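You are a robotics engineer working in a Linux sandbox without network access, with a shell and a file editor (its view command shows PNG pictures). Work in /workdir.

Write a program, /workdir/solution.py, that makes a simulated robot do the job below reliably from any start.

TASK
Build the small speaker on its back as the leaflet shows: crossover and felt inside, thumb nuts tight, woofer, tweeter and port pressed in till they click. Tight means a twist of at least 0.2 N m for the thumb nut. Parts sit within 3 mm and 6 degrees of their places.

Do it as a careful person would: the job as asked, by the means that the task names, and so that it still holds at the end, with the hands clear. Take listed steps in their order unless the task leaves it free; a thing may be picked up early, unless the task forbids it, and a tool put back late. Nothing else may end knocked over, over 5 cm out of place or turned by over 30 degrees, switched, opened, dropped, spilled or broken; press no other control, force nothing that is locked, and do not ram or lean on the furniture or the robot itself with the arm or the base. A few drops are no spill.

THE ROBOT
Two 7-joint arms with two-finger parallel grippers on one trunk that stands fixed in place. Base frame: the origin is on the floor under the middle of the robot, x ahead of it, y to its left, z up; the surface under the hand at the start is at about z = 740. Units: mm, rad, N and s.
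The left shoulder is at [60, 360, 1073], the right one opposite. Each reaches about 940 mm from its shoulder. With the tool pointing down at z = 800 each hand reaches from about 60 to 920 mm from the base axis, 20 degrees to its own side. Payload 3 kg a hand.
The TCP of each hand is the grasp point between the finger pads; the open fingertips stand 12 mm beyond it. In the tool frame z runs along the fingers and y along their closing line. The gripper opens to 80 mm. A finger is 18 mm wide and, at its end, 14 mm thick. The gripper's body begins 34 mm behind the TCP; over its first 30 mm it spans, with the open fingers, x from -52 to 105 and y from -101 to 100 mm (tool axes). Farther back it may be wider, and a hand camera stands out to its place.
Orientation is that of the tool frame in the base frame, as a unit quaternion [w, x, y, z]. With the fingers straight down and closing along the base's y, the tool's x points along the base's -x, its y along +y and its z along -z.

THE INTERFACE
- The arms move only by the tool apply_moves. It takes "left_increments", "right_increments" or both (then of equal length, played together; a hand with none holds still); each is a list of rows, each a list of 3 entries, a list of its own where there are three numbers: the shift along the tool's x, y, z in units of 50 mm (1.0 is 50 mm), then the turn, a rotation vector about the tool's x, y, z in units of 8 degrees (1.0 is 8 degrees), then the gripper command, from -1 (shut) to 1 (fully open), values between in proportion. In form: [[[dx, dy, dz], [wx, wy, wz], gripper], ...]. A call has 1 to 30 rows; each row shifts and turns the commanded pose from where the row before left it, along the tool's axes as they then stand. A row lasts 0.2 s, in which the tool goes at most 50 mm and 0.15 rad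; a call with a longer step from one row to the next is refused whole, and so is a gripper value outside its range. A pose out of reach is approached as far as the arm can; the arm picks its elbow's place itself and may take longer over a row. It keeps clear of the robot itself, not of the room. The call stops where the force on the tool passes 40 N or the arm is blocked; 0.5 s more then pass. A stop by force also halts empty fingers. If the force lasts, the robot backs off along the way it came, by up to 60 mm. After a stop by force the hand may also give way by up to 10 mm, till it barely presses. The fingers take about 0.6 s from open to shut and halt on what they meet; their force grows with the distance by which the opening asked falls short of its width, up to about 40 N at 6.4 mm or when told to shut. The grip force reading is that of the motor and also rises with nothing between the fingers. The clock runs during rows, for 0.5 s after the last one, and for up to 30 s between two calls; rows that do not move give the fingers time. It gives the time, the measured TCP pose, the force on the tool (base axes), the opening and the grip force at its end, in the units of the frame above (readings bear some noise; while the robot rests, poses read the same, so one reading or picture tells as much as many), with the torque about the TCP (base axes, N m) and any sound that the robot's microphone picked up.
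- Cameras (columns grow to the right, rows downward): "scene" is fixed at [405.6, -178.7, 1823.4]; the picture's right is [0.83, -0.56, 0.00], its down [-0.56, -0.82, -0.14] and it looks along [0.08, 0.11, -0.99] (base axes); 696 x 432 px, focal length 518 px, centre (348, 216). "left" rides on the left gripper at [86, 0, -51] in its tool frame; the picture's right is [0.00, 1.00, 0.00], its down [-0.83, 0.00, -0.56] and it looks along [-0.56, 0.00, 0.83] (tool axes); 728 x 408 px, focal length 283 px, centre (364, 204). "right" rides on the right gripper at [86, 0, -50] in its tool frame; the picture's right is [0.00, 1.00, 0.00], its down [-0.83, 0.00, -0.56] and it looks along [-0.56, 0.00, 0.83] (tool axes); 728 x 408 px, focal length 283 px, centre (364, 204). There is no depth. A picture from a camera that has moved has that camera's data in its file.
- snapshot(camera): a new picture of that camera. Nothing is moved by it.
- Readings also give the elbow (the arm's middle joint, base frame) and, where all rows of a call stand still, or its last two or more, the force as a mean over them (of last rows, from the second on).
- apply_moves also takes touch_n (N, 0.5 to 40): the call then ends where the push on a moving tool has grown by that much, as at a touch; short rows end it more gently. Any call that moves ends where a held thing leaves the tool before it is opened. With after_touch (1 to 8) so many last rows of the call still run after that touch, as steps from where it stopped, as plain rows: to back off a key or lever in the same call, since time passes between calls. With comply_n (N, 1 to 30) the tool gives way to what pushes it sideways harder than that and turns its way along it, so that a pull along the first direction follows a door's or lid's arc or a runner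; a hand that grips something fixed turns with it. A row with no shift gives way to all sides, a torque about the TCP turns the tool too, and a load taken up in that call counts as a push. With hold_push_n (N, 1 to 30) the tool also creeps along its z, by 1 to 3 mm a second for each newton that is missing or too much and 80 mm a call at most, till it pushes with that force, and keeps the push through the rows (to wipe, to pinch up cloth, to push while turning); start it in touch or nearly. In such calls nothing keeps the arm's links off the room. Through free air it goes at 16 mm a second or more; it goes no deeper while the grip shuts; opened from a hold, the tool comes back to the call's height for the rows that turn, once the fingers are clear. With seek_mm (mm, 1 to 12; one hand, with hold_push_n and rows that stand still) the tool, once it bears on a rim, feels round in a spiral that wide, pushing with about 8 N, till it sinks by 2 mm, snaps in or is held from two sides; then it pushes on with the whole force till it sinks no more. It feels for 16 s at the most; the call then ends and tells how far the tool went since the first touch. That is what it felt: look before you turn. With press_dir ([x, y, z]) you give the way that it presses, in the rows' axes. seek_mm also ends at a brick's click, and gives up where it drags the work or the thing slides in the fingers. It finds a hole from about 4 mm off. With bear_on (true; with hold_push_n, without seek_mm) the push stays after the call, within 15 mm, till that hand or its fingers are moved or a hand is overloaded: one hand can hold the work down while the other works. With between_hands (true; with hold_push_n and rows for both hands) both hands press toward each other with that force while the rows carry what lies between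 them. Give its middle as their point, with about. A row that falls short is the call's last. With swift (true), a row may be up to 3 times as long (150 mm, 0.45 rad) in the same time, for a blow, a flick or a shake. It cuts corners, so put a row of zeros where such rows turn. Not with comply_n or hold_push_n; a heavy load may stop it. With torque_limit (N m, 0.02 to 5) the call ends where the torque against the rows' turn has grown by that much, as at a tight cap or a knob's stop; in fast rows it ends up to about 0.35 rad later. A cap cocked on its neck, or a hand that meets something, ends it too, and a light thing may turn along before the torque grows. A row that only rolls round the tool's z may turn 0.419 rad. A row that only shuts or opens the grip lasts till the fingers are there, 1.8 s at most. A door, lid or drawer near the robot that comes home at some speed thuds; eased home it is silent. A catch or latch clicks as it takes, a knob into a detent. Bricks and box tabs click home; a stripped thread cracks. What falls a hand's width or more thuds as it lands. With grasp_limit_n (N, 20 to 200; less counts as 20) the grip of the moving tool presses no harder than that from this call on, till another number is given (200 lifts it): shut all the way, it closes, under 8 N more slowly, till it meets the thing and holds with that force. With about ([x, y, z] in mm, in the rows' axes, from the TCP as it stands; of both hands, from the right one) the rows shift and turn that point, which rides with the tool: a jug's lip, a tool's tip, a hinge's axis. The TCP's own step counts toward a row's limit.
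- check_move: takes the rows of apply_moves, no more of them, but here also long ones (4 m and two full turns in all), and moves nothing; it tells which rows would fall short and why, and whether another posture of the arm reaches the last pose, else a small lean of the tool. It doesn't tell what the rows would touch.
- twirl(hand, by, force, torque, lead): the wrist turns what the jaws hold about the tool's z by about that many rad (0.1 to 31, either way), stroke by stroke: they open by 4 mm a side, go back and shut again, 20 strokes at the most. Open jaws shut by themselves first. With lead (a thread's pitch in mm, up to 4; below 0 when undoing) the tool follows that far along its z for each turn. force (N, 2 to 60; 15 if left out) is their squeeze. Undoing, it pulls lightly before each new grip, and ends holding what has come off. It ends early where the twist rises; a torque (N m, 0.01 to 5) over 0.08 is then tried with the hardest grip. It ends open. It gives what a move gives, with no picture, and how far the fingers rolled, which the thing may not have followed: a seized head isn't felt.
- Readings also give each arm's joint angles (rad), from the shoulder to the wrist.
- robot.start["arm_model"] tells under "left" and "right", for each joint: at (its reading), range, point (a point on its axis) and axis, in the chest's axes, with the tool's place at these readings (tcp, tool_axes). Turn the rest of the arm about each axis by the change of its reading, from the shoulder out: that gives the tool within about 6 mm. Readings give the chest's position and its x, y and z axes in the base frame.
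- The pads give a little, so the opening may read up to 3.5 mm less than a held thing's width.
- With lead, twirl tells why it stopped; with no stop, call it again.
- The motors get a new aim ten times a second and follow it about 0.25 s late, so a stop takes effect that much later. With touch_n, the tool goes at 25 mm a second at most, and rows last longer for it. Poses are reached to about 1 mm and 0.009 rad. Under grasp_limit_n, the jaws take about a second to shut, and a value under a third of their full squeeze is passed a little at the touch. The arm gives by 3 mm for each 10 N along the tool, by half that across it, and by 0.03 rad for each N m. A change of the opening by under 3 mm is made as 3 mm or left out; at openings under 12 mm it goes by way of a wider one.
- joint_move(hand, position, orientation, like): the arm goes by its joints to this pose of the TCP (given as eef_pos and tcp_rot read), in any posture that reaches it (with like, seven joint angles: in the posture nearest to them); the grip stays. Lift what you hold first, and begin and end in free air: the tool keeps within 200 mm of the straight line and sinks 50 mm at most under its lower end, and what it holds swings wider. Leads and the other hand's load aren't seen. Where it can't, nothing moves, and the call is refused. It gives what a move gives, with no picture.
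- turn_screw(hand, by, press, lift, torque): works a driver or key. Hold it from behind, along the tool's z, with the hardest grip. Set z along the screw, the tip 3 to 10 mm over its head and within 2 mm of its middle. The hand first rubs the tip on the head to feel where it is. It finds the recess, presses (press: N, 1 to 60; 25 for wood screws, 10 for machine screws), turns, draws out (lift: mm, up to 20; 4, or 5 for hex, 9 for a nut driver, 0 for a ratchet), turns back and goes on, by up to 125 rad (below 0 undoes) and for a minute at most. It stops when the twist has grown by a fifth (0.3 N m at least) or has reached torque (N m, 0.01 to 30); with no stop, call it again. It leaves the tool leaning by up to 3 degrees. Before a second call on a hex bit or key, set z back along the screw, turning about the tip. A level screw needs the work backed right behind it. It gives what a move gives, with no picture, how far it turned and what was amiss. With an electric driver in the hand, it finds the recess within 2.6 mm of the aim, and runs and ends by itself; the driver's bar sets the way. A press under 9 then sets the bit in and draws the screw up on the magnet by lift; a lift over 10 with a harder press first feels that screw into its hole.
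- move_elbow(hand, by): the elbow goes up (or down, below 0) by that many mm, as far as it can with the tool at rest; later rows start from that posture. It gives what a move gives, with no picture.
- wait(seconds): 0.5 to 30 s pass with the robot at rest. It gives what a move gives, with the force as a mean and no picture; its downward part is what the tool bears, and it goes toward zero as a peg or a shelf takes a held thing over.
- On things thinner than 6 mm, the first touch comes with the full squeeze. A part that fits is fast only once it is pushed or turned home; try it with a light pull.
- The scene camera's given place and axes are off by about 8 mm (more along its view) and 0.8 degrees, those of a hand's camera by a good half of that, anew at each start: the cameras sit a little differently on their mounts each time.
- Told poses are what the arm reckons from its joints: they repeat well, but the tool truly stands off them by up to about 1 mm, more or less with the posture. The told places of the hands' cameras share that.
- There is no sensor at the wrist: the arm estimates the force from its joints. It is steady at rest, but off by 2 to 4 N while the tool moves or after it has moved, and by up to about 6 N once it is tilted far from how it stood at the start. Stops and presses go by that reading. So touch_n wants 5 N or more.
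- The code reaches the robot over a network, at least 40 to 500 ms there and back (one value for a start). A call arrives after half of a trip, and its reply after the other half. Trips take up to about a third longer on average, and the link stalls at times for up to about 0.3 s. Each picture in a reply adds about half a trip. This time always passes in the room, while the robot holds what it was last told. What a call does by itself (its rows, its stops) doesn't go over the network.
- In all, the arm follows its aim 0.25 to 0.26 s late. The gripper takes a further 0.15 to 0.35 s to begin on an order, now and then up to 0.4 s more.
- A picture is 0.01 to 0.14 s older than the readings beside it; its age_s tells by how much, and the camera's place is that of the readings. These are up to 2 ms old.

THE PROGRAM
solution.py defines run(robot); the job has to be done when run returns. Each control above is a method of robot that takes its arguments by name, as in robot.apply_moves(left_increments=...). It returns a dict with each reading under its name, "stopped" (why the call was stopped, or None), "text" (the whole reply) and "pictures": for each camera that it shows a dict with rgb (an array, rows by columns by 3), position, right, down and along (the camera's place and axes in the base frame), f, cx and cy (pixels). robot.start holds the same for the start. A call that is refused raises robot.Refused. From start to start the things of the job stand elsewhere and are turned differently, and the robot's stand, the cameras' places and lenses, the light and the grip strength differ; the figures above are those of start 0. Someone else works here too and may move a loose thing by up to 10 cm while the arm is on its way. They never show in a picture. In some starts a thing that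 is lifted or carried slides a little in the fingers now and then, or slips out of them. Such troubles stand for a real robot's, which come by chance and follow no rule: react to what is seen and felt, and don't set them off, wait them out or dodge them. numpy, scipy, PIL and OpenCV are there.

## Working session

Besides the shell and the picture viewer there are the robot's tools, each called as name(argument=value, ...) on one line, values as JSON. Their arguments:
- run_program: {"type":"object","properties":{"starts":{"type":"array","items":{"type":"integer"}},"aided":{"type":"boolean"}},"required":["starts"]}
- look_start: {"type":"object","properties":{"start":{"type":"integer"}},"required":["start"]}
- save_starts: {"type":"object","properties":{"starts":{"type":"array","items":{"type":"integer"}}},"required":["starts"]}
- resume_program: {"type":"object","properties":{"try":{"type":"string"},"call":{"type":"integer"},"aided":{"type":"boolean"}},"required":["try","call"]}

Start 0 reads:
clock: 0.0
left_eef_pos: [670.1, 165.9, 1053.8]
left_tcp_rot: [0.001, 0.0, 1.0, 0.0]
left_force: [0.0, 0.0, 0.0]
left_wrist_torque: [0.0, 0.0, 0.0]
left_grip_width: 80.0
left_finger_force: 0.1
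left_joint angles: [0.218, 0.293, 0.101, 1.723, -0.033, 1.124, 0.328]
left_elbow: [224.1, 314.9, 1351.9]
right_eef_pos: [503.5, -338.3, 1024.0]
right_tcp_rot: [-0.001, -0.001, 1.0, 0.0]
right_force: [0.0, 0.0, 0.0]
right_wrist_torque: [0.0, 0.0, 0.0]
right_grip_width: 80.0
right_finger_force: 0.0
right_joint angles: [0.021, -0.251, 0.026, 2.477, 0.009, 0.916, 0.04]
right_elbow: [61.9, -358.1, 1399.8]
chest position: [0.0, -0.0, 1073.1]
chest axes: [[1.0, 0.0004, 0.0], [-0.0004, 1.0, 0.0], [0.0, 0.0, 1.0]]
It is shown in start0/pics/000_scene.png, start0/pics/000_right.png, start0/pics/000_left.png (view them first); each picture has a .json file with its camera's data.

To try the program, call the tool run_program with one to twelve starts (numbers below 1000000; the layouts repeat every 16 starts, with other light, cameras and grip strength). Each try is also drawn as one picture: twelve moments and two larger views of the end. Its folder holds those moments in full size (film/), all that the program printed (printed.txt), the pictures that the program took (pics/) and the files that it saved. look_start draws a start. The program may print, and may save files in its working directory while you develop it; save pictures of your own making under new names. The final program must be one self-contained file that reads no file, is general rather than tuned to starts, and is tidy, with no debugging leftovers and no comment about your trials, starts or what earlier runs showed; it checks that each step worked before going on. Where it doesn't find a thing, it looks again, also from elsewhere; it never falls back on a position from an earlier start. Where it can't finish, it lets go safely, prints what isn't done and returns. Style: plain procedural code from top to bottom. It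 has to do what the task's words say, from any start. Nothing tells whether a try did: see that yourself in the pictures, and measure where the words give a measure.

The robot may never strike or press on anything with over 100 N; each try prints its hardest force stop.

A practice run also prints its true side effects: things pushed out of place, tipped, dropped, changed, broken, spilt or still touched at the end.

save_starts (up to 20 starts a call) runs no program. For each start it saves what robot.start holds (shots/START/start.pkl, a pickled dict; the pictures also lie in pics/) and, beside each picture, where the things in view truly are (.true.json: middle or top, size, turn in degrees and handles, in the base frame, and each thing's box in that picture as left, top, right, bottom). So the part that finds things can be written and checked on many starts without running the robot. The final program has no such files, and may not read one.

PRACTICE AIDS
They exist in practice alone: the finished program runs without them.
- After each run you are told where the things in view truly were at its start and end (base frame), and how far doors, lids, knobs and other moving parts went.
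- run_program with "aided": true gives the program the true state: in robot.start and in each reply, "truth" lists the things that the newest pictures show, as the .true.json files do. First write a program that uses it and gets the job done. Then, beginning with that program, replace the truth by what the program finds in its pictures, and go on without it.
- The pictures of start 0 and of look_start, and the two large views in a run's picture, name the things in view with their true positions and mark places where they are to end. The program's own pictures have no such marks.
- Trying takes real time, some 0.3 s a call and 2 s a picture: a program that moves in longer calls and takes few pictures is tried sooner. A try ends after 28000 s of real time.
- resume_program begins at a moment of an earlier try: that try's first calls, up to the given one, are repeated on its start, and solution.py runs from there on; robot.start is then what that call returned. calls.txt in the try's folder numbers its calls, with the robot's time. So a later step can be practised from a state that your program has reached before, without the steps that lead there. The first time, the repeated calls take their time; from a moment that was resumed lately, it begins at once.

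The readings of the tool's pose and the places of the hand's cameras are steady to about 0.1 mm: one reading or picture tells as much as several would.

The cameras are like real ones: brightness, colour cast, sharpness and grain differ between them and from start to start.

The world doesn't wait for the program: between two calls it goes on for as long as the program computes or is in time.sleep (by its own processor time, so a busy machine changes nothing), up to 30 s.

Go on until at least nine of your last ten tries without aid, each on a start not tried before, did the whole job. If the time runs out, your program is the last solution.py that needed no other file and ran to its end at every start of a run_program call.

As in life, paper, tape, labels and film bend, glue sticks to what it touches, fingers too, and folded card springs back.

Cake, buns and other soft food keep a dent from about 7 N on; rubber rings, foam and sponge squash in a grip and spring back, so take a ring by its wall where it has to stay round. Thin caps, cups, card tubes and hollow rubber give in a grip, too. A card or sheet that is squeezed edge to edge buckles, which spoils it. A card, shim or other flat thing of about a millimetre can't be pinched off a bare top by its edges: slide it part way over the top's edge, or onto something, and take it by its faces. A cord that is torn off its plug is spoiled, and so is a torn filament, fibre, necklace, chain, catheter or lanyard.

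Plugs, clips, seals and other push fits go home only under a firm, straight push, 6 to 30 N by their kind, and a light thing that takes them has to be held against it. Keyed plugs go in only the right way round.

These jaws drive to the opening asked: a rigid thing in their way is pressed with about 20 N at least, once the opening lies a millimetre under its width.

```bash
cd /workdir; ls -laR . | head -50; cat start0/pics/*.json; nproc; free -g; python3 -V
```

```text
.:
total 16
drwxr-xr-x  4 agent agent 4096 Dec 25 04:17 .
drwxr-xr-x 22 root  root  4096 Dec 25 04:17 ..
drwxr-xr-x  2 agent agent 4096 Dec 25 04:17 pics
drwxr-xr-x  3 agent agent 4096 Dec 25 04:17 start0

./pics:
total 8
drwxr-xr-x 2 agent agent 4096 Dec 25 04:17 .
drwxr-xr-x 4 agent agent 4096 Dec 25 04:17 ..

./start0:
total 12
drwxr-xr-x 3 agent agent 4096 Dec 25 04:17 .
drwxr-xr-x 4 agent agent 4096 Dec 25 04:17 ..
drwxr-xr-x 2 agent agent 4096 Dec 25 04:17 pics

./start0/pics:
total 1364
drwxr-xr-x 2 agent agent   4096 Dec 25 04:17 .
drwxr-xr-x 3 agent agent   4096 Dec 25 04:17 ..
-rw-r--r-- 1 agent agent    195 Jan  1  1970 000_left.json
-rw-r--r-- 1 agent agent 464470 Jan  1  1970 000_left.png
-rw-r--r-- 1 agent agent    192 Jan  1  1970 000_right.json
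-rw-r--r-- 1 agent agent 422749 Jan  1  1970 000_right.png
-rw-r--r-- 1 agent agent    196 Jan  1  1970 000_scene.json
-rw-r--r-- 1 agent agent 479931 Jan  1  1970 000_scene.png
{"position": [583.9, 166.0, 1103.5], "right": [0.0006, 1.0, -0.0006], "down": [0.8277, -0.0002, 0.5613], "along": [0.5613, -0.0009, -0.8277], "f": 283.1, "cx": 364.0, "cy": 204.0, "age_s": 0.037}{"position": [417.6, -339.1, 1074.8], "right": [-0.0008, 1.0, 0.0004], "down": [0.829, 0.0004, 0.5592], "along": [0.5592, 0.0007, -0.829], "f": 283.1, "cx": 364.0, "cy": 204.0, "age_s": 0.038}{"position": [405.6, -178.7, 1823.4], "right": [0.8256, -0.5642, 0.0], "down": [-0.5589, -0.8179, -0.1369], "along": [0.0772, 0.113, -0.9906], "f": 517.6, "cx": 348.0, "cy": 216.0, "age_s": 0.048}2
               total        used        free      shared  buff/cache   available
Mem:               3           0           3           0           0           3
Swap:              0           0           0
Python 3.13.15
```

View /workdir/start0/pics/000_scene.png

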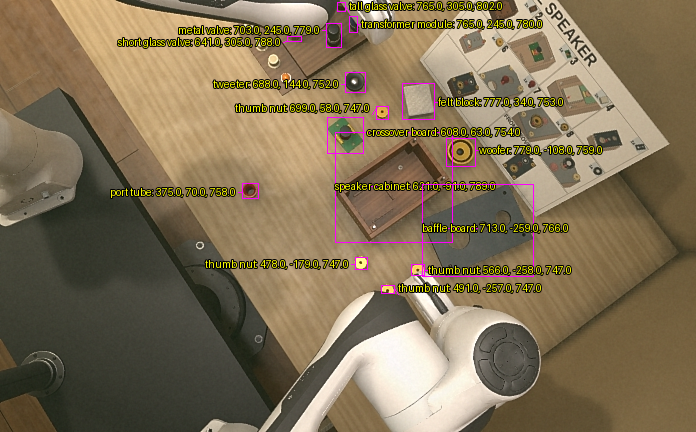

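View /workdir/start0/pics/000_right.png

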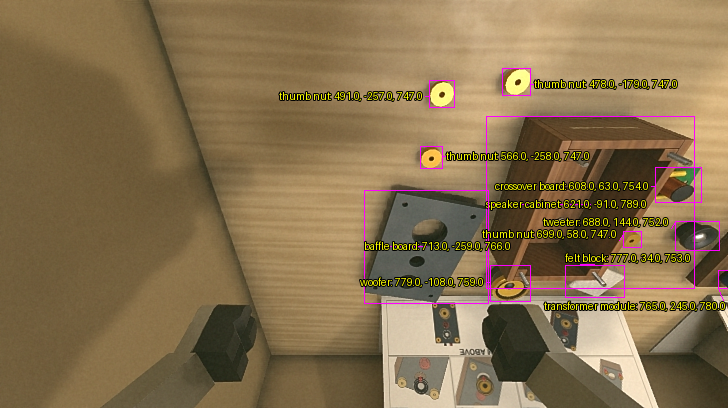

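View /workdir/start0/pics/000_left.png

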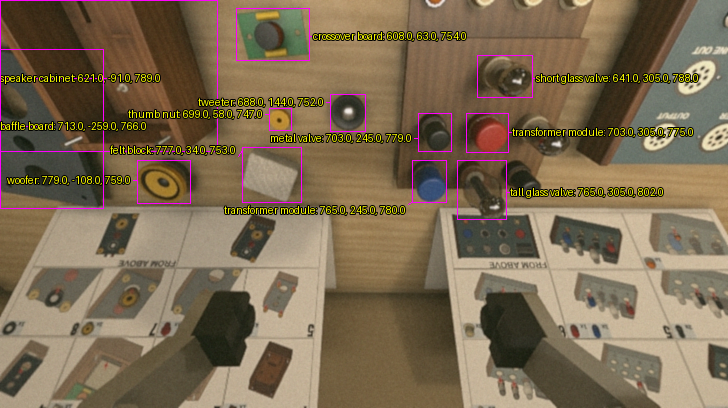

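save_starts(starts=[0,1,2,3,4,5,6,7,8,9,10,11,12,13,14,15])

```text
shots/0: start.pkl, pics/000_scene.true.json, pics/000_right.true.json, pics/000_left.true.json
shots/1: start.pkl, pics/000_scene.true.json, pics/000_right.true.json, pics/000_left.true.json
shots/2: start.pkl, pics/000_scene.true.json, pics/000_right.true.json, pics/000_left.true.json
shots/3: start.pkl, pics/000_scene.true.json, pics/000_right.true.json, pics/000_left.true.json
shots/4: start.pkl, pics/000_scene.true.json, pics/000_right.true.json, pics/000_left.true.json
shots/5: start.pkl, pics/000_scene.true.json, pics/000_right.true.json, pics/000_left.true.json
shots/6: start.pkl, pics/000_scene.true.json, pics/000_right.true.json, pics/000_left.true.json
shots/7: start.pkl, pics/000_scene.true.json, pics/000_right.true.json, pics/000_left.true.json
shots/8: start.pkl, pics/000_scene.true.json, pics/000_right.true.json, pics/000_left.true.json
shots/9: start.pkl, pics/000_scene.true.json, pics/000_right.true.json, pics/000_left.true.json
shots/10: start.pkl, pics/000_scene.true.json, pics/000_right.true.json, pics/000_left.true.json
shots/11: start.pkl, pics/000_scene.true.json, pics/000_right.true.json, pics/000_left.true.json
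shots/12: start.pkl, pics/000_scene.true.json, pics/000_right.true.json, pics/000_left.true.json
shots/13: start.pkl, pics/000_scene.true.json, pics/000_right.true.json, pics/000_left.true.json
shots/14: start.pkl, pics/000_scene.true.json, pics/000_right.true.json, pics/000_left.true.json
shots/15: start.pkl, pics/000_scene.true.json, pics/000_right.true.json, pics/000_left.true.json
```

look_start(start=1)

```text
clock: 0.0
left_eef_pos: [417.8, 579.7, 1077.0]
left_tcp_rot: [0.0, 0.0, 1.0, 0.001]
left_force: [0.0, 0.0, 0.0]
left_wrist_torque: [0.0, 0.0, 0.0]
left_grip_width: 79.9
left_finger_force: 0.1
left_joint angles: [-0.55, -0.391, 0.0, 2.464, -0.002, 1.068, -0.55]
left_elbow: [22.1, 337.0, 1396.8]
right_eef_pos: [415.8, -313.8, 1097.5]
right_tcp_rot: [0.001, -0.001, 1.0, 0.0]
right_force: [0.0, 0.0, 0.0]
right_wrist_torque: [0.0, 0.0, 0.0]
right_grip_width: 79.9
right_finger_force: 0.0
right_joint angles: [0.038, -0.618, 0.08, 2.588, 0.051, 1.169, 0.084]
right_elbow: [-55.8, -358.0, 1377.9]
chest position: [-0.0, -0.1, 1073.3]
chest axes: [[1.0, 0.0004, 0.0], [-0.0004, 1.0, 0.0], [0.0, 0.0, 1.0]]
pictures: runs/002_start1/pics/000_scene.png, runs/002_start1/pics/000_right.png, runs/002_start1/pics/000_left.png
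```

```bash
cd /workdir; ls shots/0 shots/0/pics; cat shots/0/pics/000_scene.true.json; echo; python3 -c "
import pickle
s=pickle.load(open('shots/0/start.pkl','rb'))
for k,v in s.items():
    if k=='pictures':
        for c,p in v.items(): print(c,{a:(b if a!='rgb' else b.shape) for a,b in p.items()})
    else: print(k,repr(v))
"
```

```text
shots/0:
pics
start.pkl

shots/0/pics:
000_left.json
000_left.png
000_left.true.json
000_right.json
000_right.png
000_right.true.json
000_scene.json
000_scene.png
000_scene.true.json
{"time_s": 0.0, "things": [{"name": "speaker cabinet", "centre": [621.0, -91.0, 789.0], "size": [124.0, 208.0, 99.0], "yaw": -89.0, "tilt": 0, "foot_top_z": [740.0, 839.0], "box": [335, 132, 452, 242]}, {"name": "crossover board", "centre": [608.0, 63.0, 754.0], "size": [70.0, 44.0, 28.0], "yaw": 95.0, "tilt": 0, "foot_top_z": [740.0, 768.0], "box": [327, 117, 363, 153]}, {"name": "felt block", "centre": [777.0, 34.0, 753.0], "size": [56.0, 66.0, 26.0], "yaw": -25.0, "tilt": 0, "foot_top_z": [740.0, 766.0], "box": [402, 83, 434, 119]}, {"name": "baffle board", "centre": [713.0, -259.0, 766.0], "size": [124.0, 196.0, 9.0], "yaw": -102.0, "tilt": 0, "foot_top_z": [762.0, 771.0], "box": [422, 184, 533, 276]}, {"name": "woofer", "centre": [779.0, -108.0, 759.0], "size": [58.0, 58.0, 38.0], "yaw": -8.0, "tilt": 0, "foot_top_z": [740.0, 778.0], "box": [446, 138, 475, 166]}, {"name": "tweeter", "centre": [688.0, 144.0, 752.0], "size": [42.0, 42.0, 24.0], "yaw": -95.0, "tilt": 0, "foot_top_z": [740.0, 764.0], "box": [345, 72, 365, 92]}, {"name": "port tube", "centre": [375.0, 70.0, 758.0], "size": [31.0, 31.0, 36.0], "yaw": 104.0, "tilt": 0, "foot_top_z": [740.0, 776.0], "box": [242, 183, 258, 198]}, {"name": "thumb nut", "centre": [699.0, 58.0, 747.0], "size":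 [25.0, 25.0, 14.0], "yaw": 177.0, "tilt": 0, "foot_top_z": [740.0, 754.0], "box": [376, 106, 388, 119]}, {"name": "thumb nut", "centre": [491.0, -257.0, 747.0], "size": [25.0, 25.0, 14.0], "yaw": -178.0, "tilt": 0, "foot_top_z": [740.0, 754.0], "box": [381, 285, 394, 293]}, {"name": "thumb nut", "centre": [478.0, -179.0, 747.0], "size": [25.0, 25.0, 14.0], "yaw": -108.0, "tilt": 0, "foot_top_z": [740.0, 754.0], "box": [355, 257, 367, 269]}, {"name": "thumb nut", "centre": [566.0, -258.0, 747.0], "size": [25.0, 25.0, 14.0], "yaw": 108.0, "tilt": 0, "foot_top_z": [740.0, 754.0], "box": [411, 264, 424, 275]}, {"name": "metal valve", "centre": [703.0, 245.0, 779.0], "size": [32.0, 32.0, 66.0], "yaw": -90.0, "tilt": 0, "foot_top_z": [746.0, 812.0], "box": [326, 23, 341, 47]}, {"name": "transformer module", "centre": [765.0, 245.0, 780.0], "size": [35.0, 35.0, 68.0], "yaw": -90.0, "tilt": 0, "foot_top_z": [746.0, 814.0], "box": [349, 16, 357, 32]}, {"name": "short glass valve", "centre": [641.0, 305.0, 788.0], "size": [32.0, 32.0, 84.0], "yaw": -90.0, "tilt": 0, "foot_top_z": [746.0, 829.0], "box": [287, 36, 301, 41]}, {"name": "tall glass valve", "centre": [765.0, 305.0, 802.0], "size": [43.0, 43.0, 112.0], "yaw": -90.0, "tilt": 0, "foot_top_z": [746.0, 858.0], "box": [337, 2, 345, 11]}, {"name": "transformer module", "centre": [703.0, 305.0, 775.0], "size": [35.0, 35.0, 58.0], "yaw": -90.0, "tilt": 0, "foot_top_z": [746.0, 804.0]}]}
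stopped None
text 'clock: 0.0\nleft_eef_pos: [670.1, 165.9, 1053.8]\nleft_tcp_rot: [0.001, 0.0, 1.0, 0.0]\nleft_force: [0.0, 0.0, 0.0]\nleft_wrist_torque: [0.0, 0.0, 0.0]\nleft_grip_width: 80.0\nleft_finger_force: 0.1\nleft_joint angles: [0.218, 0.293, 0.101, 1.723, -0.033, 1.124, 0.328]\nleft_elbow: [224.1, 314.9, 1351.9]\nright_eef_pos: [503.5, -338.3, 1024.0]\nright_tcp_rot: [-0.001, -0.001, 1.0, 0.0]\nright_force: [0.0, 0.0, 0.0]\nright_wrist_torque: [0.0, 0.0, 0.0]\nright_grip_width: 80.0\nright_finger_force: 0.0\nright_joint angles: [0.021, -0.251, 0.026, 2.477, 0.009, 0.916, 0.04]\nright_elbow: [61.9, -358.1, 1399.8]\nchest position: [0.0, -0.0, 1073.1]\nchest axes: [[1.0, 0.0004, 0.0], [-0.0004, 1.0, 0.0], [0.0, 0.0, 1.0]]'
clock 0.0
left_eef_pos [670.1, 165.9, 1053.8]
left_tcp_rot [0.001, 0.0, 1.0, 0.0]
left_force [0.0, 0.0, 0.0]
left_wrist_torque [0.0, 0.0, 0.0]
left_grip_width 80.0
left_finger_force 0.1
left_joint angles [0.218, 0.293, 0.101, 1.723, -0.033, 1.124, 0.328]
left_elbow [224.1, 314.9, 1351.9]
right_eef_pos [503.5, -338.3, 1024.0]
right_tcp_rot [-0.001, -0.001, 1.0, 0.0]
right_force [0.0, 0.0, 0.0]
right_wrist_torque [0.0, 0.0, 0.0]
right_grip_width 80.0
right_finger_force 0.0
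right_joint angles [0.021, -0.251, 0.026, 2.477, 0.009, 0.916, 0.04]
right_elbow [61.9, -358.1, 1399.8]
chest position [0.0, -0.0, 1073.1]
chest axes [[1.0, 0.0004, 0.0], [-0.0004, 1.0, 0.0], [0.0, 0.0, 1.0]]
scene {'position': array([ 405.6, -178.7, 1823.4]), 'right': array([ 0.8256, -0.5642,  0.    ]), 'down': array([-0.5589, -0.8179, -0.1369]), 'along': array([ 0.0772,  0.113 , -0.9906]), 'f': 517.6, 'cx': 348.0, 'cy': 216.0, 'age_s': 0.048, 'rgb': (432, 696, 3)}
right {'position': array([ 417.6, -339.1, 1074.8]), 'right': array([-8.e-04,  1.e+00,  4.e-04]), 'down': array([8.290e-01, 4.000e-04, 5.592e-01]), 'along': array([ 5.592e-01,  7.000e-04, -8.290e-01]), 'f': 283.1, 'cx': 364.0, 'cy': 204.0, 'age_s': 0.038, 'rgb': (408, 728, 3)}
left {'position': array([ 583.9,  166. , 1103.5]), 'right': array([ 6.e-04,  1.e+00, -6.e-04]), 'down': array([ 8.277e-01, -2.000e-04,  5.613e-01]), 'along': array([ 0.5613, -0.0009, -0.8277]), 'f': 283.1, 'cx': 364.0, 'cy': 204.0, 'age_s': 0.037, 'rgb': (408, 728, 3)}
arm_model {'left': {'at': [0.21852, 0.29409, 0.10105, 1.72316, -0.03264, 1.12486, 0.32899], 'range': [[-2.86234, 2.86234], [-1.72788, 1.72788], [-2.86234, 2.86234], [0.10472, 3.03687], [-2.86234, 2.86234], [-0.57596, 3.12414], [-3.64774, 2.07694]], 'point': [[60.0, 360.0, 0.0], [60.0, 360.0, 0.0], [149.4, 340.1, 302.4], [224.3, 315.0, 278.7], [586.7, 194.0, 187.8], [586.7, 194.0, 187.8], [670.1, 165.5, 80.9]], 'axis': [[0.0, 0.0, -1.0], [0.2168, 0.9762, 0.0], [-0.2829, 0.0628, -0.9571], [0.31, 0.9503, -0.0292], [-0.8542, 0.2919, 0.4303], [0.3235, 0.9462, 0.0003], [-0.0011, 0.0001, 1.0]], 'slides': [False, False, False, False, False, False, False], 'tcp': [670.2, 165.5, -19.1], 'tool_axes': [[-1.0, 0.0004, -0.0011], [0.0004, 1.0, -0.0001], [0.0011, -0.0001, -1.0]]}, 'right':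 {'at': [0.02147, -0.2508, 0.02601, 2.4768, 0.00925, 0.91682, 0.04014], 'range': [[-2.86234, 2.86234], [-1.72788, 1.72788], [-2.86234, 2.86234], [0.10472, 3.03687], [-2.86234, 2.86234], [-0.57596, 3.12414], [-3.64774, 2.07694]], 'point': [[60.0, -360.0, 0.0], [60.0, -360.0, 0.0], [-18.4, -361.7, 306.1], [61.4, -357.8, 326.6], [415.8, -342.4, 158.0], [415.8, -342.4, 158.0], [503.6, -338.7, 50.9]], 'axis': [[0.0, 0.0, 1.0], [-0.0214, 0.9998, 0.0], [-0.2481, -0.0053, 0.9687], [-0.0466, 0.9989, -0.0065], [0.7922, 0.033, -0.6094], [-0.041, 0.9992, 0.0008], [-0.0014, 0.0008, -1.0]], 'slides': [False, False, False, False, False, False, False], 'tcp': [503.4, -338.6, -49.1], 'tool_axes': [[-1.0, -0.001, 0.0014], [-0.001, 1.0, 0.0008], [-0.0014, 0.0008, -1.0]]}}
```

View /workdir/runs/002_start1/pics/000_scene.png

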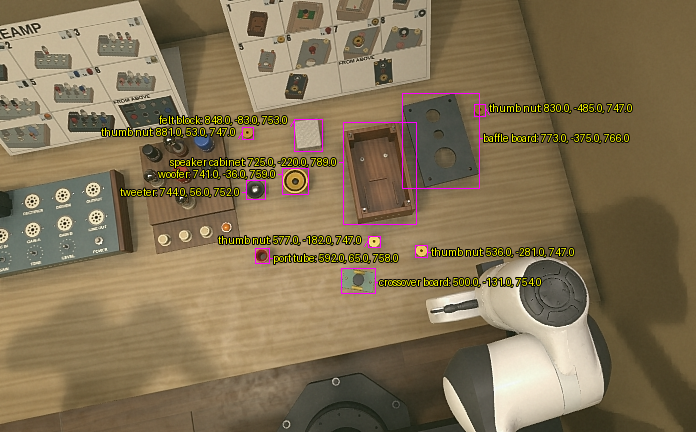

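```bash
cd /workdir; mkdir -p tmp; cat > tools.py <<'E'
import pickle, json, numpy as np, cv2
from PIL import Image
def load(s): return pickle.load(open(f'shots/{s}/start.pkl','rb'))
def truth(s):
    out=[]
    for c in ('scene','left','right'):
        for t in json.load(open(f'shots/{s}/pics/000_{c}.true.json'))['things']:
            if not any(t['name']==o['name'] and t['centre']==o['centre'] for o in out): out.append(t)
    return out
def montage(ims,cols,fn,scale=1):
    h=max(i.shape[0] for i in ims); w=max(i.shape[1] for i in ims)
    rows=(len(ims)+cols-1)//cols
    M=np.zeros((rows*h,cols*w,3),np.uint8)
    for k,i in enumerate(ims):
        if i.ndim==2: i=np.dstack([i]*3)
        M[k//cols*h:k//cols*h+i.shape[0],k%cols*w:k%cols*w+i.shape[1]]=i
    if scale!=1: M=cv2.resize(M,None,fx=scale,fy=scale,interpolation=cv2.INTER_CUBIC if scale>1 else cv2.INTER_AREA)
    Image.fromarray(M).save(fn)
E
python3 -c "
from tools import *
for g in range(3):
    ims=[load(s)['pictures']['scene']['rgb'] for s in range(g*6,min(16,g*6+6))]
    montage(ims,2,f'tmp/m{g}.png')
for s in range(16):
    st=load(s)
    print('---',s,st['left_eef_pos'],st['right_eef_pos'],st['pictures']['scene']['position'],st['pictures']['scene']['f'],st['pictures']['left']['f'],st['chest position'])
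    for t in truth(s):
        if t['name'] in ('speaker cabinet','crossover board','felt block','baffle board','woofer','tweeter','port tube','thumb nut'):
            print('  ',t['name'][:9],[int(v) for v in t['centre']],[int(v) for v in t['size']],int(t['yaw']),end=';')
    print()
"
```

```text
--- 0 [670.1, 165.9, 1053.8] [503.5, -338.3, 1024.0] [ 405.6 -178.7 1823.4] 517.6 283.1 [0.0, -0.0, 1073.1]
   speaker c [621, -91, 789] [124, 208, 99] -89;   crossover [608, 63, 754] [70, 44, 28] 95;   felt bloc [777, 34, 753] [56, 66, 26] -25;   baffle bo [713, -259, 766] [124, 196, 9] -102;   woofer [779, -108, 759] [58, 58, 38] -8;   tweeter [688, 144, 752] [42, 42, 24] -95;   port tube [375, 70, 758] [31, 31, 36] 104;   thumb nut [699, 58, 747] [25, 25, 14] 177;   thumb nut [491, -257, 747] [25, 25, 14] -178;   thumb nut [478, -179, 747] [25, 25, 14] -108;   thumb nut [566, -258, 747] [25, 25, 14] 108;
--- 1 [417.8, 579.7, 1077.0] [415.8, -313.8, 1097.5] [ 436.3 -104.3 1957.7] 541.7 283.1 [-0.0, -0.1, 1073.3]
   speaker c [725, -220, 789] [124, 208, 99] -91;   crossover [500, -131, 754] [70, 44, 28] -111;   felt bloc [848, -83, 753] [56, 66, 26] -93;   baffle bo [773, -375, 766] [124, 196, 9] -87;   woofer [741, -36, 759] [58, 58, 38] 60;   tweeter [744, 56, 752] [42, 42, 24] 80;   port tube [592, 65, 758] [31, 31, 36] 73;   thumb nut [881, 53, 747] [25, 25, 14] 37;   thumb nut [577, -182, 747] [25, 25, 14] -57;   thumb nut [830, -485, 747] [25, 25, 14] -113;   thumb nut [536, -281, 747] [25, 25, 14] -15;
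--- 2 [487.8, 264.9, 1038.9] [584.0, -173.2, 1014.2] [ 410.5  197.7 1690.4] 559.0 283.1 [-0.1, -0.0, 1073.0]
   speaker c [648, -95, 789] [124, 208, 99] -93;   crossover [455, -1, 754] [70, 44, 28] -101;   felt bloc [764, 29, 753] [56, 66, 26] -78;   baffle bo [633, -277, 766] [124, 196, 9] -89;   woofer [524, 130, 759] [58, 58, 38] 177;   tweeter [725, 123, 752] [42, 42, 24] -107;   port tube [602, 100, 758] [31, 31, 36] 158;   thumb nut [663, 8, 747] [25, 25, 14] -78;   thumb nut [668, 89, 747] [25, 25, 14] -166;   thumb nut [786, -200, 747] [25, 25, 14] -159;   thumb nut [459, -103, 747] [25, 25, 14] -42;
--- 3 [635.3, 151.5, 1040.5] [553.5, -397.6, 1103.1] [ 522.1 -126.7 1773.1] 456.7 283.1 [0.0, 0.0, 1073.2]
   speaker c [782, -143, 789] [124, 208, 99] 74;   crossover [867, 5, 754] [70, 44, 28] -108;   felt bloc [568, -18, 753] [56, 66, 26] -88;   baffle bo [782, -316, 766] [124, 196, 9] -91;   woofer [680, 96, 759] [58, 58, 38] 10;   tweeter [773, 104, 752] [42, 42, 24] -50;   port tube [556, -121, 758] [31, 31, 36] 68;   thumb nut [519, 71, 747] [25, 25, 14] 9;   thumb nut [736, 8, 747] [25, 25, 14] -153;   thumb nut [643, -316, 747] [25, 25, 14] 44;   thumb nut [578, -378, 747] [25, 25, 14] -93;
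--- 4 [531.3, 191.7, 1099.2] [581.0, -280.3, 1016.7] [ 188.     8.6 1976.2] 593.5 283.1 [0.0, 0.1, 1073.1]
   speaker c [643, -86, 789] [124, 208, 99] -85;   crossover [795, -139, 754] [70, 44, 28] -100;   felt bloc [718, 126, 753] [56, 66, 26] -162;   baffle bo [591, -308, 766] [124, 196, 9] -85;   woofer [435, 44, 759] [58, 58, 38] -49;   tweeter [625, 104, 752] [42, 42, 24] -32;   port tube [698, 49, 758] [31, 31, 36] 72;   thumb nut [542, -202, 747] [25, 25, 14] -136;   thumb nut [787, 12, 747] [25, 25, 14] 137;   thumb nut [409, -174, 747] [25, 25, 14] -169;   thumb nut [459, -37, 747] [25, 25, 14] 14;
--- 5 [495.7, 140.3, 1049.7] [509.1, -315.1, 1046.1] [ 329.8 -135.8 1763.4] 445.2 283.1 [0.0, 0.1, 1073.0]
   speaker c [679, -117, 789] [124, 208, 99] -96;   crossover [488, 18, 754] [70, 44, 28] -119;   felt bloc [710, 99, 753] [56, 66, 26] 174;   baffle bo [642, -293, 766] [124, 196, 9] -91;   woofer [597, 120, 759] [58, 58, 38] -95;   tweeter [810, 97, 752] [42, 42, 24] 166;   port tube [449, -155, 758] [31, 31, 36] -29;   thumb nut [562, -1, 747] [25, 25, 14] 31;   thumb nut [780, -2, 747] [25, 25, 14] 85;   thumb nut [378, -235, 747] [25, 25, 14] 170;   thumb nut [509, -177, 747] [25, 25, 14] 131;
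--- 6 [525.3, 244.3, 1100.7] [510.7, -197.8, 1008.1] [ 532.6 -142.6 1778.8] 593.5 283.1 [0.1, -0.2, 1072.9]
   speaker c [790, -118, 789] [124, 208, 99] 85;   crossover [528, -50, 754] [70, 44, 28] 139;   felt bloc [834, 54, 753] [56, 66, 26] -97;   baffle bo [805, -268, 766] [124, 196, 9] -88;   woofer [744, 23, 759] [58, 58, 38] -22;   tweeter [700, 151, 752] [42, 42, 24] -58;   port tube [619, 144, 758] [31, 31, 36] -52;   thumb nut [580, -245, 747] [25, 25, 14] -152;   thumb nut [774, 138, 747] [25, 25, 14] -167;   thumb nut [801, -409, 747] [25, 25, 14] 164;   thumb nut [619, -4, 747] [25, 25, 14] 92;
--- 7 [655.1, 222.7, 1075.6] [558.5, -196.7, 1003.4] [ 211.  -292.3 2147. ] 593.5 283.1 [0.0, -0.0, 1072.9]
   speaker c [673, -61, 789] [124, 208, 99] -82;   crossover [437, -50, 754] [70, 44, 28] 80;   felt bloc [918, 185, 753] [56, 66, 26] 72;   baffle bo [596, -235, 766] [124, 196, 9] -89;   woofer [725, 80, 759] [58, 58, 38] 51;   tweeter [519, -6, 752] [42, 42, 24] -109;   port tube [440, 116, 758] [31, 31, 36] 91;   thumb nut [459, 68, 747] [25, 25, 14] 108;   thumb nut [601, 105, 747] [25, 25, 14] -140;   thumb nut [754, -308, 747] [25, 25, 14] -116;   thumb nut [678, -415, 747] [25, 25, 14] -22;
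--- 8 [535.1, 150.7, 1060.9] [536.7, -257.3, 1085.7] [ 418.8   62.4 1716.8] 531.9 283.1 [0.2, 0.1, 1073.0]
   speaker c [700, -159, 789] [124, 208, 99] -93;   crossover [655, 103, 754] [70, 44, 28] -6;   felt bloc [783, 0, 753] [56, 66, 26] -155;   baffle bo [750, -360, 766] [124, 196, 9] -115;   woofer [481, -56, 759] [58, 58, 38] -161;   tweeter [561, 32, 752] [42, 42, 24] -66;   port tube [772, 95, 758] [31, 31, 36] 122;   thumb nut [544, -175, 747] [25, 25, 14] 71;   thumb nut [674, 7, 747] [25, 25, 14] -90;   thumb nut [572, -402, 747] [25, 25, 14] 43;   thumb nut [587, -258, 747] [25, 25, 14] -76;
--- 9 [515.7, 166.2, 1045.0] [571.1, -241.1, 1041.3] [ 250.4   68.5 1744.2] 440.2 283.1 [-0.1, 0.1, 1072.9]
   speaker c [637, -109, 789] [124, 208, 99] -88;   crossover [473, -139, 754] [70, 44, 28] 80;   felt bloc [562, 50, 753] [56, 66, 26] 156;   baffle bo [687, -306, 766] [124, 196, 9] -90;   woofer [769, 56, 759] [58, 58, 38] -74;   tweeter [823, 164, 752] [42, 42, 24] -135;   port tube [450, 47, 758] [31, 31, 36] 4;   thumb nut [779, -119, 747] [25, 25, 14] 152;   thumb nut [675, 49, 747] [25, 25, 14] -10;   thumb nut [468, -286, 747] [25, 25, 14] -61;   thumb nut [764, -207, 747] [25, 25, 14] -31;
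--- 10 [534.5, 239.3, 1107.6] [578.8, -226.6, 1073.3] [ 360.4   67.3 1790.6] 448.3 283.1 [0.0, -0.0, 1073.0]
   speaker c [625, -106, 789] [124, 208, 99] -92;   crossover [585, 150, 754] [70, 44, 28] 95;   felt bloc [698, 158, 753] [56, 66, 26] -79;   baffle bo [665, -315, 766] [124, 196, 9] -79;   woofer [670, 41, 759] [58, 58, 38] 155;   tweeter [761, 78, 752] [42, 42, 24] 81;   port tube [468, 69, 758] [31, 31, 36] 83;   thumb nut [471, -20, 747] [25, 25, 14] 2;   thumb nut [761, 1, 747] [25, 25, 14] 86;   thumb nut [532, -206, 747] [25, 25, 14] -21;   thumb nut [446, -291, 747] [25, 25, 14] -73;
--- 11 [537.5, 120.0, 1102.2] [582.9, -253.3, 1109.8] [ 209.8 -100.  1726.9] 510.5 283.1 [-0.0, 0.1, 1073.1]
   speaker c [678, -108, 789] [124, 208, 99] -81;   crossover [403, -85, 754] [70, 44, 28] 166;   felt bloc [770, 89, 753] [56, 66, 26] -96;   baffle bo [705, -292, 766] [124, 196, 9] -87;   woofer [672, 62, 759] [58, 58, 38] 23;   tweeter [584, 88, 752] [42, 42, 24] -22;   port tube [485, -97, 758] [31, 31, 36] -165;   thumb nut [693, 138, 747] [25, 25, 14] -69;   thumb nut [523, 72, 747] [25, 25, 14] -106;   thumb nut [481, -41, 747] [25, 25, 14] -146;   thumb nut [554, -289, 747] [25, 25, 14] -41;
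--- 12 [545.8, 189.1, 1018.6] [496.0, -246.8, 1021.8] [ 385.5  107.6 1752.5] 544.9 283.1 [-0.2, -0.0, 1073.1]
   speaker c [665, -125, 789] [124, 208, 99] -90;   crossover [426, 12, 754] [70, 44, 28] -139;   felt bloc [568, 28, 753] [56, 66, 26] -84;   baffle bo [699, -303, 766] [124, 196, 9] -103;   woofer [688, 95, 759] [58, 58, 38] -50;   tweeter [913, 115, 752] [42, 42, 24] -144;   port tube [772, 22, 758] [31, 31, 36] 25;   thumb nut [578, -308, 747] [25, 25, 14] 80;   thumb nut [496, -158, 747] [25, 25, 14] 160;   thumb nut [533, -308, 747] [25, 25, 14] -164;   thumb nut [469, -248, 747] [25, 25, 14] 178;
--- 13 [517.5, 157.9, 1077.7] [523.6, -309.7, 1043.0] [ 275.3  -70.8 1769. ] 495.2 283.1 [-0.1, -0.0, 1073.1]
   speaker c [656, -84, 789] [124, 208, 99] -97;   crossover [634, 120, 754] [70, 44, 28] 161;   felt bloc [763, 45, 753] [56, 66, 26] -101;   baffle bo [631, -267, 766] [124, 196, 9] -103;   woofer [411, 86, 759] [58, 58, 38] -173;   tweeter [871, 176, 752] [42, 42, 24] 90;   port tube [524, 56, 758] [31, 31, 36] -106;   thumb nut [416, -83, 747] [25, 25, 14] -171;   thumb nut [472, -75, 747] [25, 25, 14] 45;   thumb nut [807, -70, 747] [25, 25, 14] 86;   thumb nut [430, -163, 747] [25, 25, 14] 3;
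--- 14 [597.2, 169.2, 1022.9] [549.8, -305.5, 1061.5] [ 267.5   91.2 1773.4] 471.6 283.1 [0.2, 0.1, 1073.1]
   speaker c [668, -210, 789] [124, 208, 99] -90;   crossover [655, -67, 754] [70, 44, 28] -95;   felt bloc [757, -62, 753] [56, 66, 26] -71;   baffle bo [690, -405, 766] [124, 196, 9] -80;   woofer [628, 40, 759] [58, 58, 38] 59;   tweeter [718, 29, 752] [42, 42, 24] 140;   port tube [428, -44, 758] [31, 31, 36] 75;   thumb nut [503, -285, 747] [25, 25, 14] 118;   thumb nut [481, -64, 747] [25, 25, 14] 119;   thumb nut [448, -419, 747] [25, 25, 14] 108;   thumb nut [438, -202, 747] [25, 25, 14] 89;
--- 15 [573.1, 218.1, 1022.0] [557.8, -347.8, 1010.3] [ 454.2  -23.5 1735.9] 500.2 283.1 [0.2, -0.2, 1072.9]
   speaker c [740, -143, 789] [124, 208, 99] -98;   crossover [533, -210, 754] [70, 44, 28] -124;   felt bloc [825, -5, 753] [56, 66, 26] -81;   baffle bo [693, -318, 766] [124, 196, 9] -87;   woofer [501, 19, 759] [58, 58, 38] 66;   tweeter [741, -10, 752] [42, 42, 24] 73;   port tube [781, 99, 758] [31, 31, 36] -73;   thumb nut [550, -102, 747] [25, 25, 14] 89;   thumb nut [656, 66, 747] [25, 25, 14] 50;   thumb nut [518, -343, 747] [25, 25, 14] 22;   thumb nut [693, -444, 747] [25, 25, 14] 131;
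```

View /workdir/tmp/m0.png

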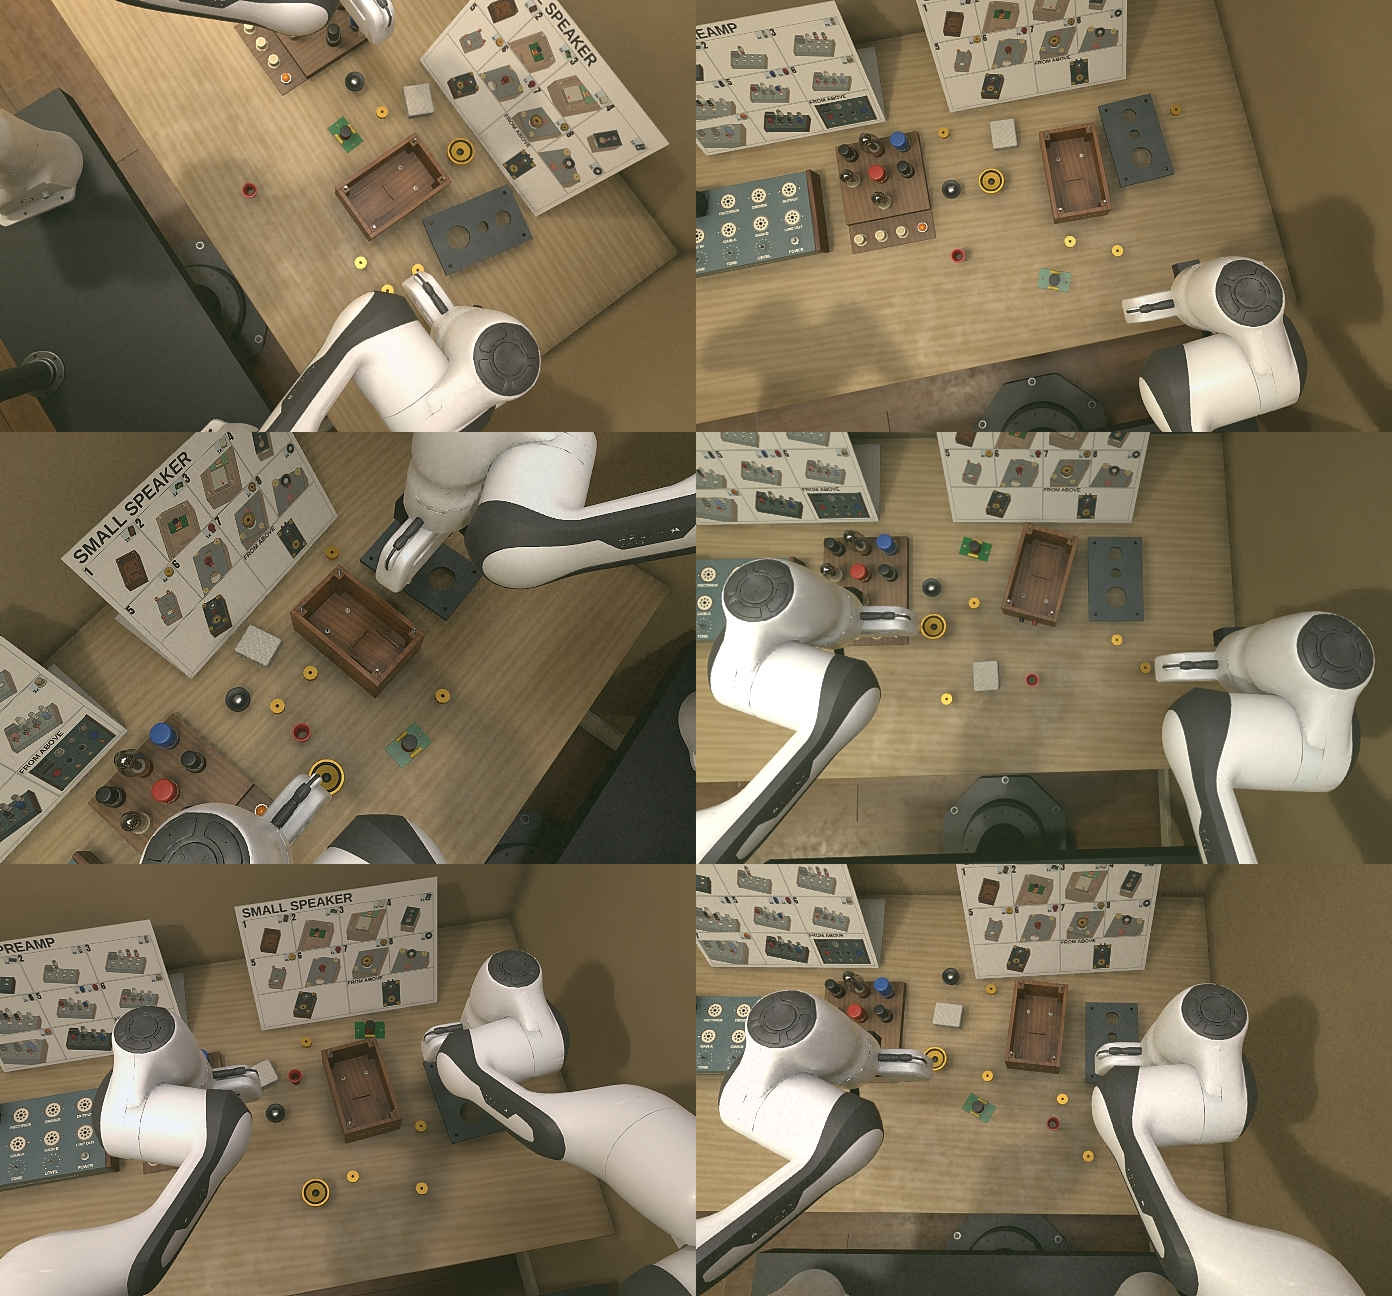

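View /workdir/tmp/m1.png

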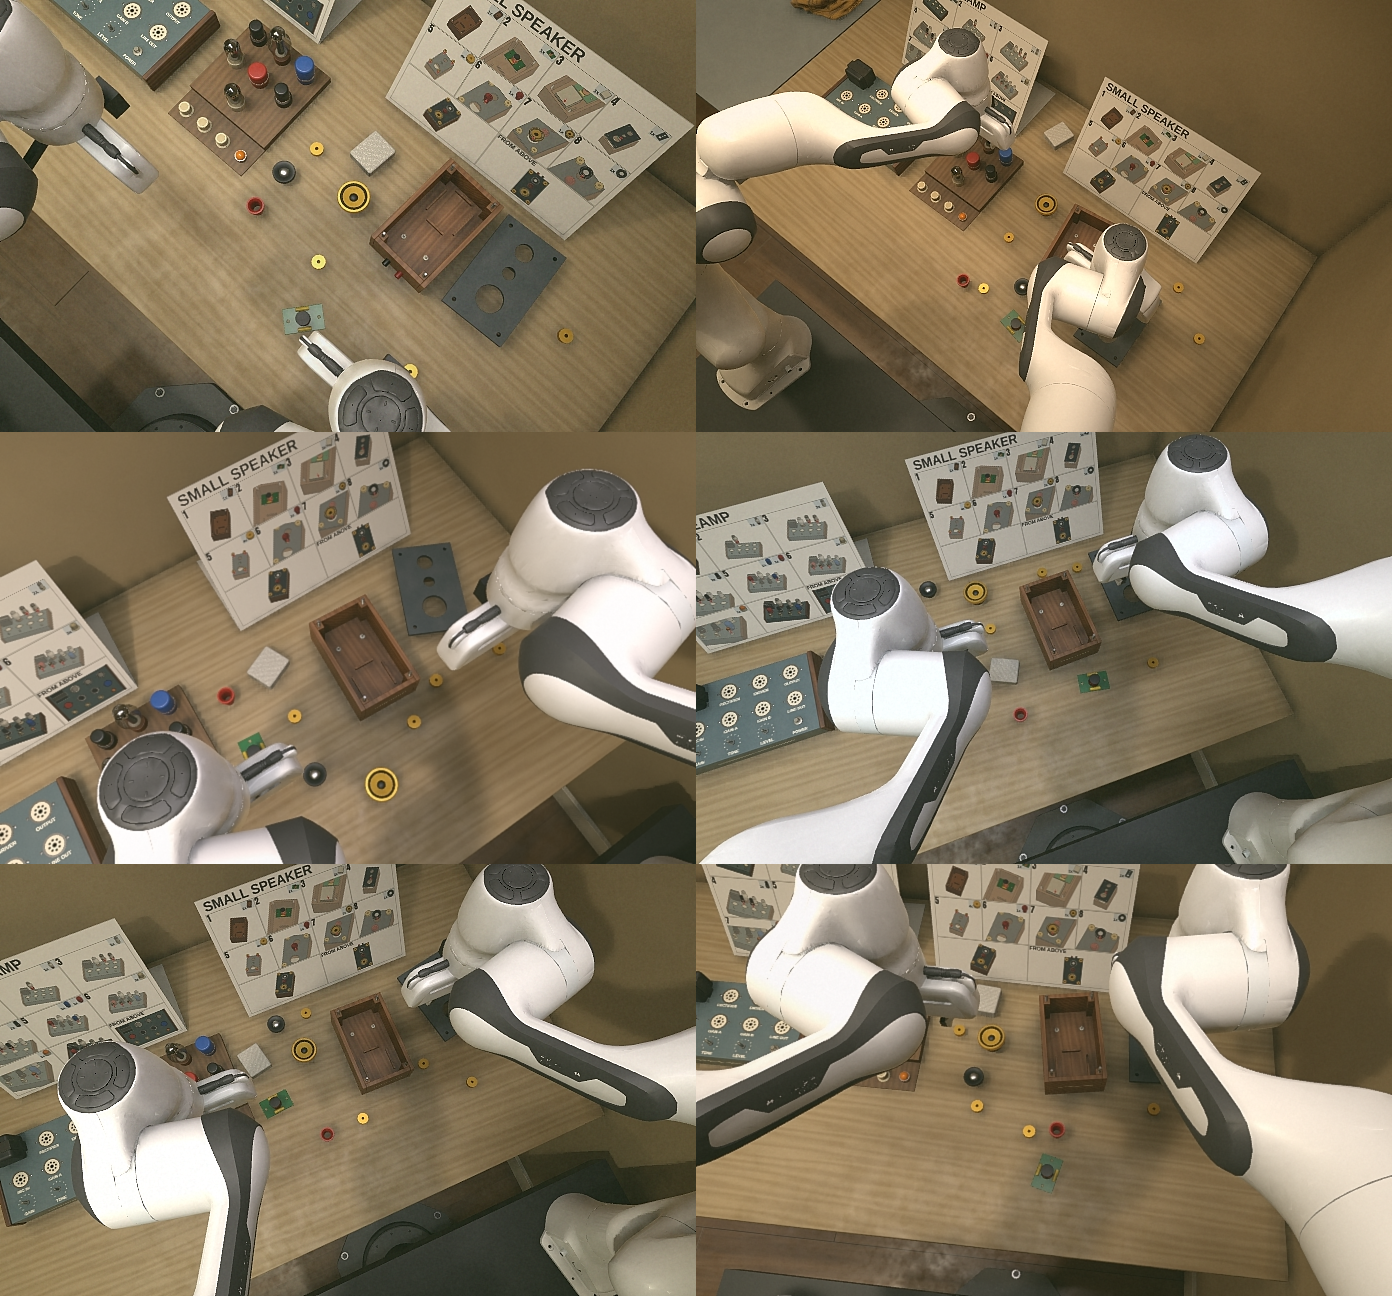

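View /workdir/tmp/m2.png

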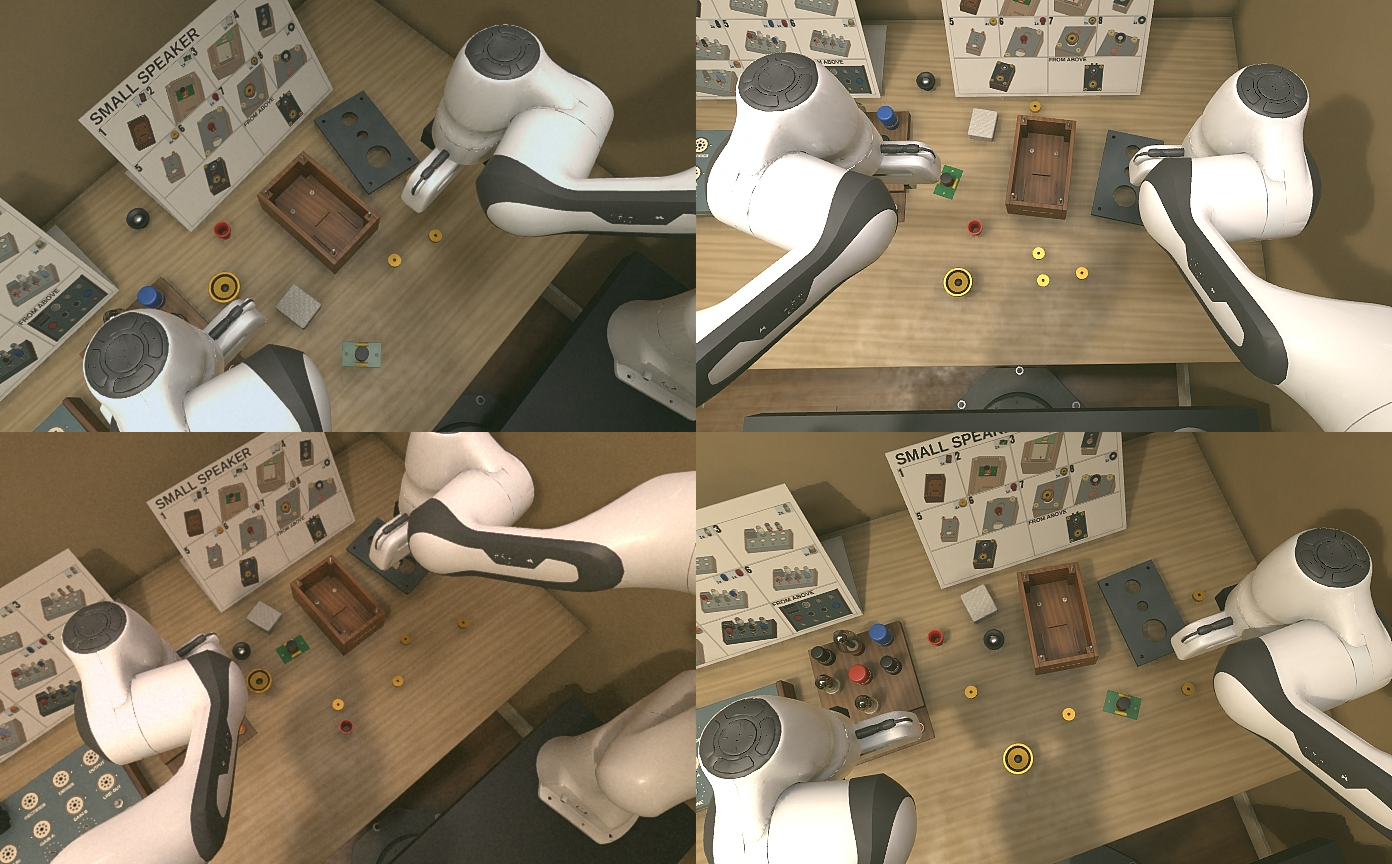

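```bash
cd /workdir; cat > head.py <<'E'
import numpy as np
import cv2
from scipy.spatial.transform import Rotation as Rot

DOWN = np.diag([-1.0, 1.0, -1.0])
CAM_T = np.array([86.0, 0, -50.5])
S = {}

def rz(a): return Rot.from_euler('z', a, degrees=True).as_matrix()
def ry(a): return Rot.from_euler('y', a, degrees=True).as_matrix()
def rx(a): return Rot.from_euler('x', a, degrees=True).as_matrix()
def tool(yaw=0, pitch=0): return rz(yaw) @ ry(-pitch) @ DOWN
def note(r):
    S['r'] = r
    return r
def pose(h):
    r = S['r']; q = r[h + '_tcp_rot']
    return np.array(r[h + '_eef_pos'], float), Rot.from_quat([q[1], q[2], q[3], q[0]]).as_matrix()
def rows_to(p0, R0, p1, R1, g, step=45.0, turn=0.14):
    w = Rot.from_matrix(R0.T @ R1).as_rotvec()
    n = max(1, int(np.ceil(max(np.linalg.norm(p1 - p0) / step, np.linalg.norm(w) / turn))))
    rows = []
    R = R0
    for i in range(n):
        d = R.T @ (p1 - p0) / n
        rows.append([(d / 50).tolist(), (w / n / np.radians(8)).tolist(), g])
        R = R @ Rot.from_rotvec(w / n).as_matrix()
    return rows
def move(h, p, R=None, g=None, step=45.0, **kw):
    p0, R0 = pose(h)
    if R is None: R = R0
    if g is not None: S[h + 'g'] = g
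    rows = rows_to(p0, R0, np.array(p, float), R, S.get(h + 'g', 1.0), step)
    for i in range(0, len(rows), 30):
        r = note(S['robot'].apply_moves(**{h + '_increments': rows[i:i + 30]}, **kw))
        if r['stopped']: break
    p1, R1 = pose(h)
    print('move', h, np.round(p, 1), 'err', np.round(p1 - p, 1), np.round(np.degrees(Rot.from_matrix(R1 @ R.T).as_rotvec()), 2), r['stopped'], 'F', r[h + '_force'], 'w', r[h + '_grip_width'], 't', r['clock'], list(r.get('pictures', {})))
    return r
def cam_at(h, c, R):
    return move(h, np.array(c, float) - R @ CAM_T, R)
E
cat head.py > solution.py; cat >> solution.py <<'E'

def run(robot):
    import os
    print(os.getcwd(), dir(robot))
    S['robot'] = robot; note(robot.start)
    move('left', [520, 330, 1060], tool())
    r = cam_at('right', [640, -100, 1020], tool(0, 31))
    print(r['text']); print({k: v for k, v in r.items() if k not in ('text', 'pictures')})
    r = robot.snapshot(camera='right'); print(r['text']); print(r.keys())
    for c in ([770, 0, 990], [770, -190, 990], [735, -190, 920], [735, 0, 920], [715, -100, 890]):
        if c[2] < 900: break
        cam_at('right', c, tool(0, 31))
        robot.snapshot(camera='right')
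    cam_at('right', [640, -100, 1020], tool(0, 0))
    robot.snapshot(camera='right')
    cam_at('right', [620, -90, 1000], tool(0, -34))
    robot.snapshot(camera='right')
E
```

```text
(no output)
```

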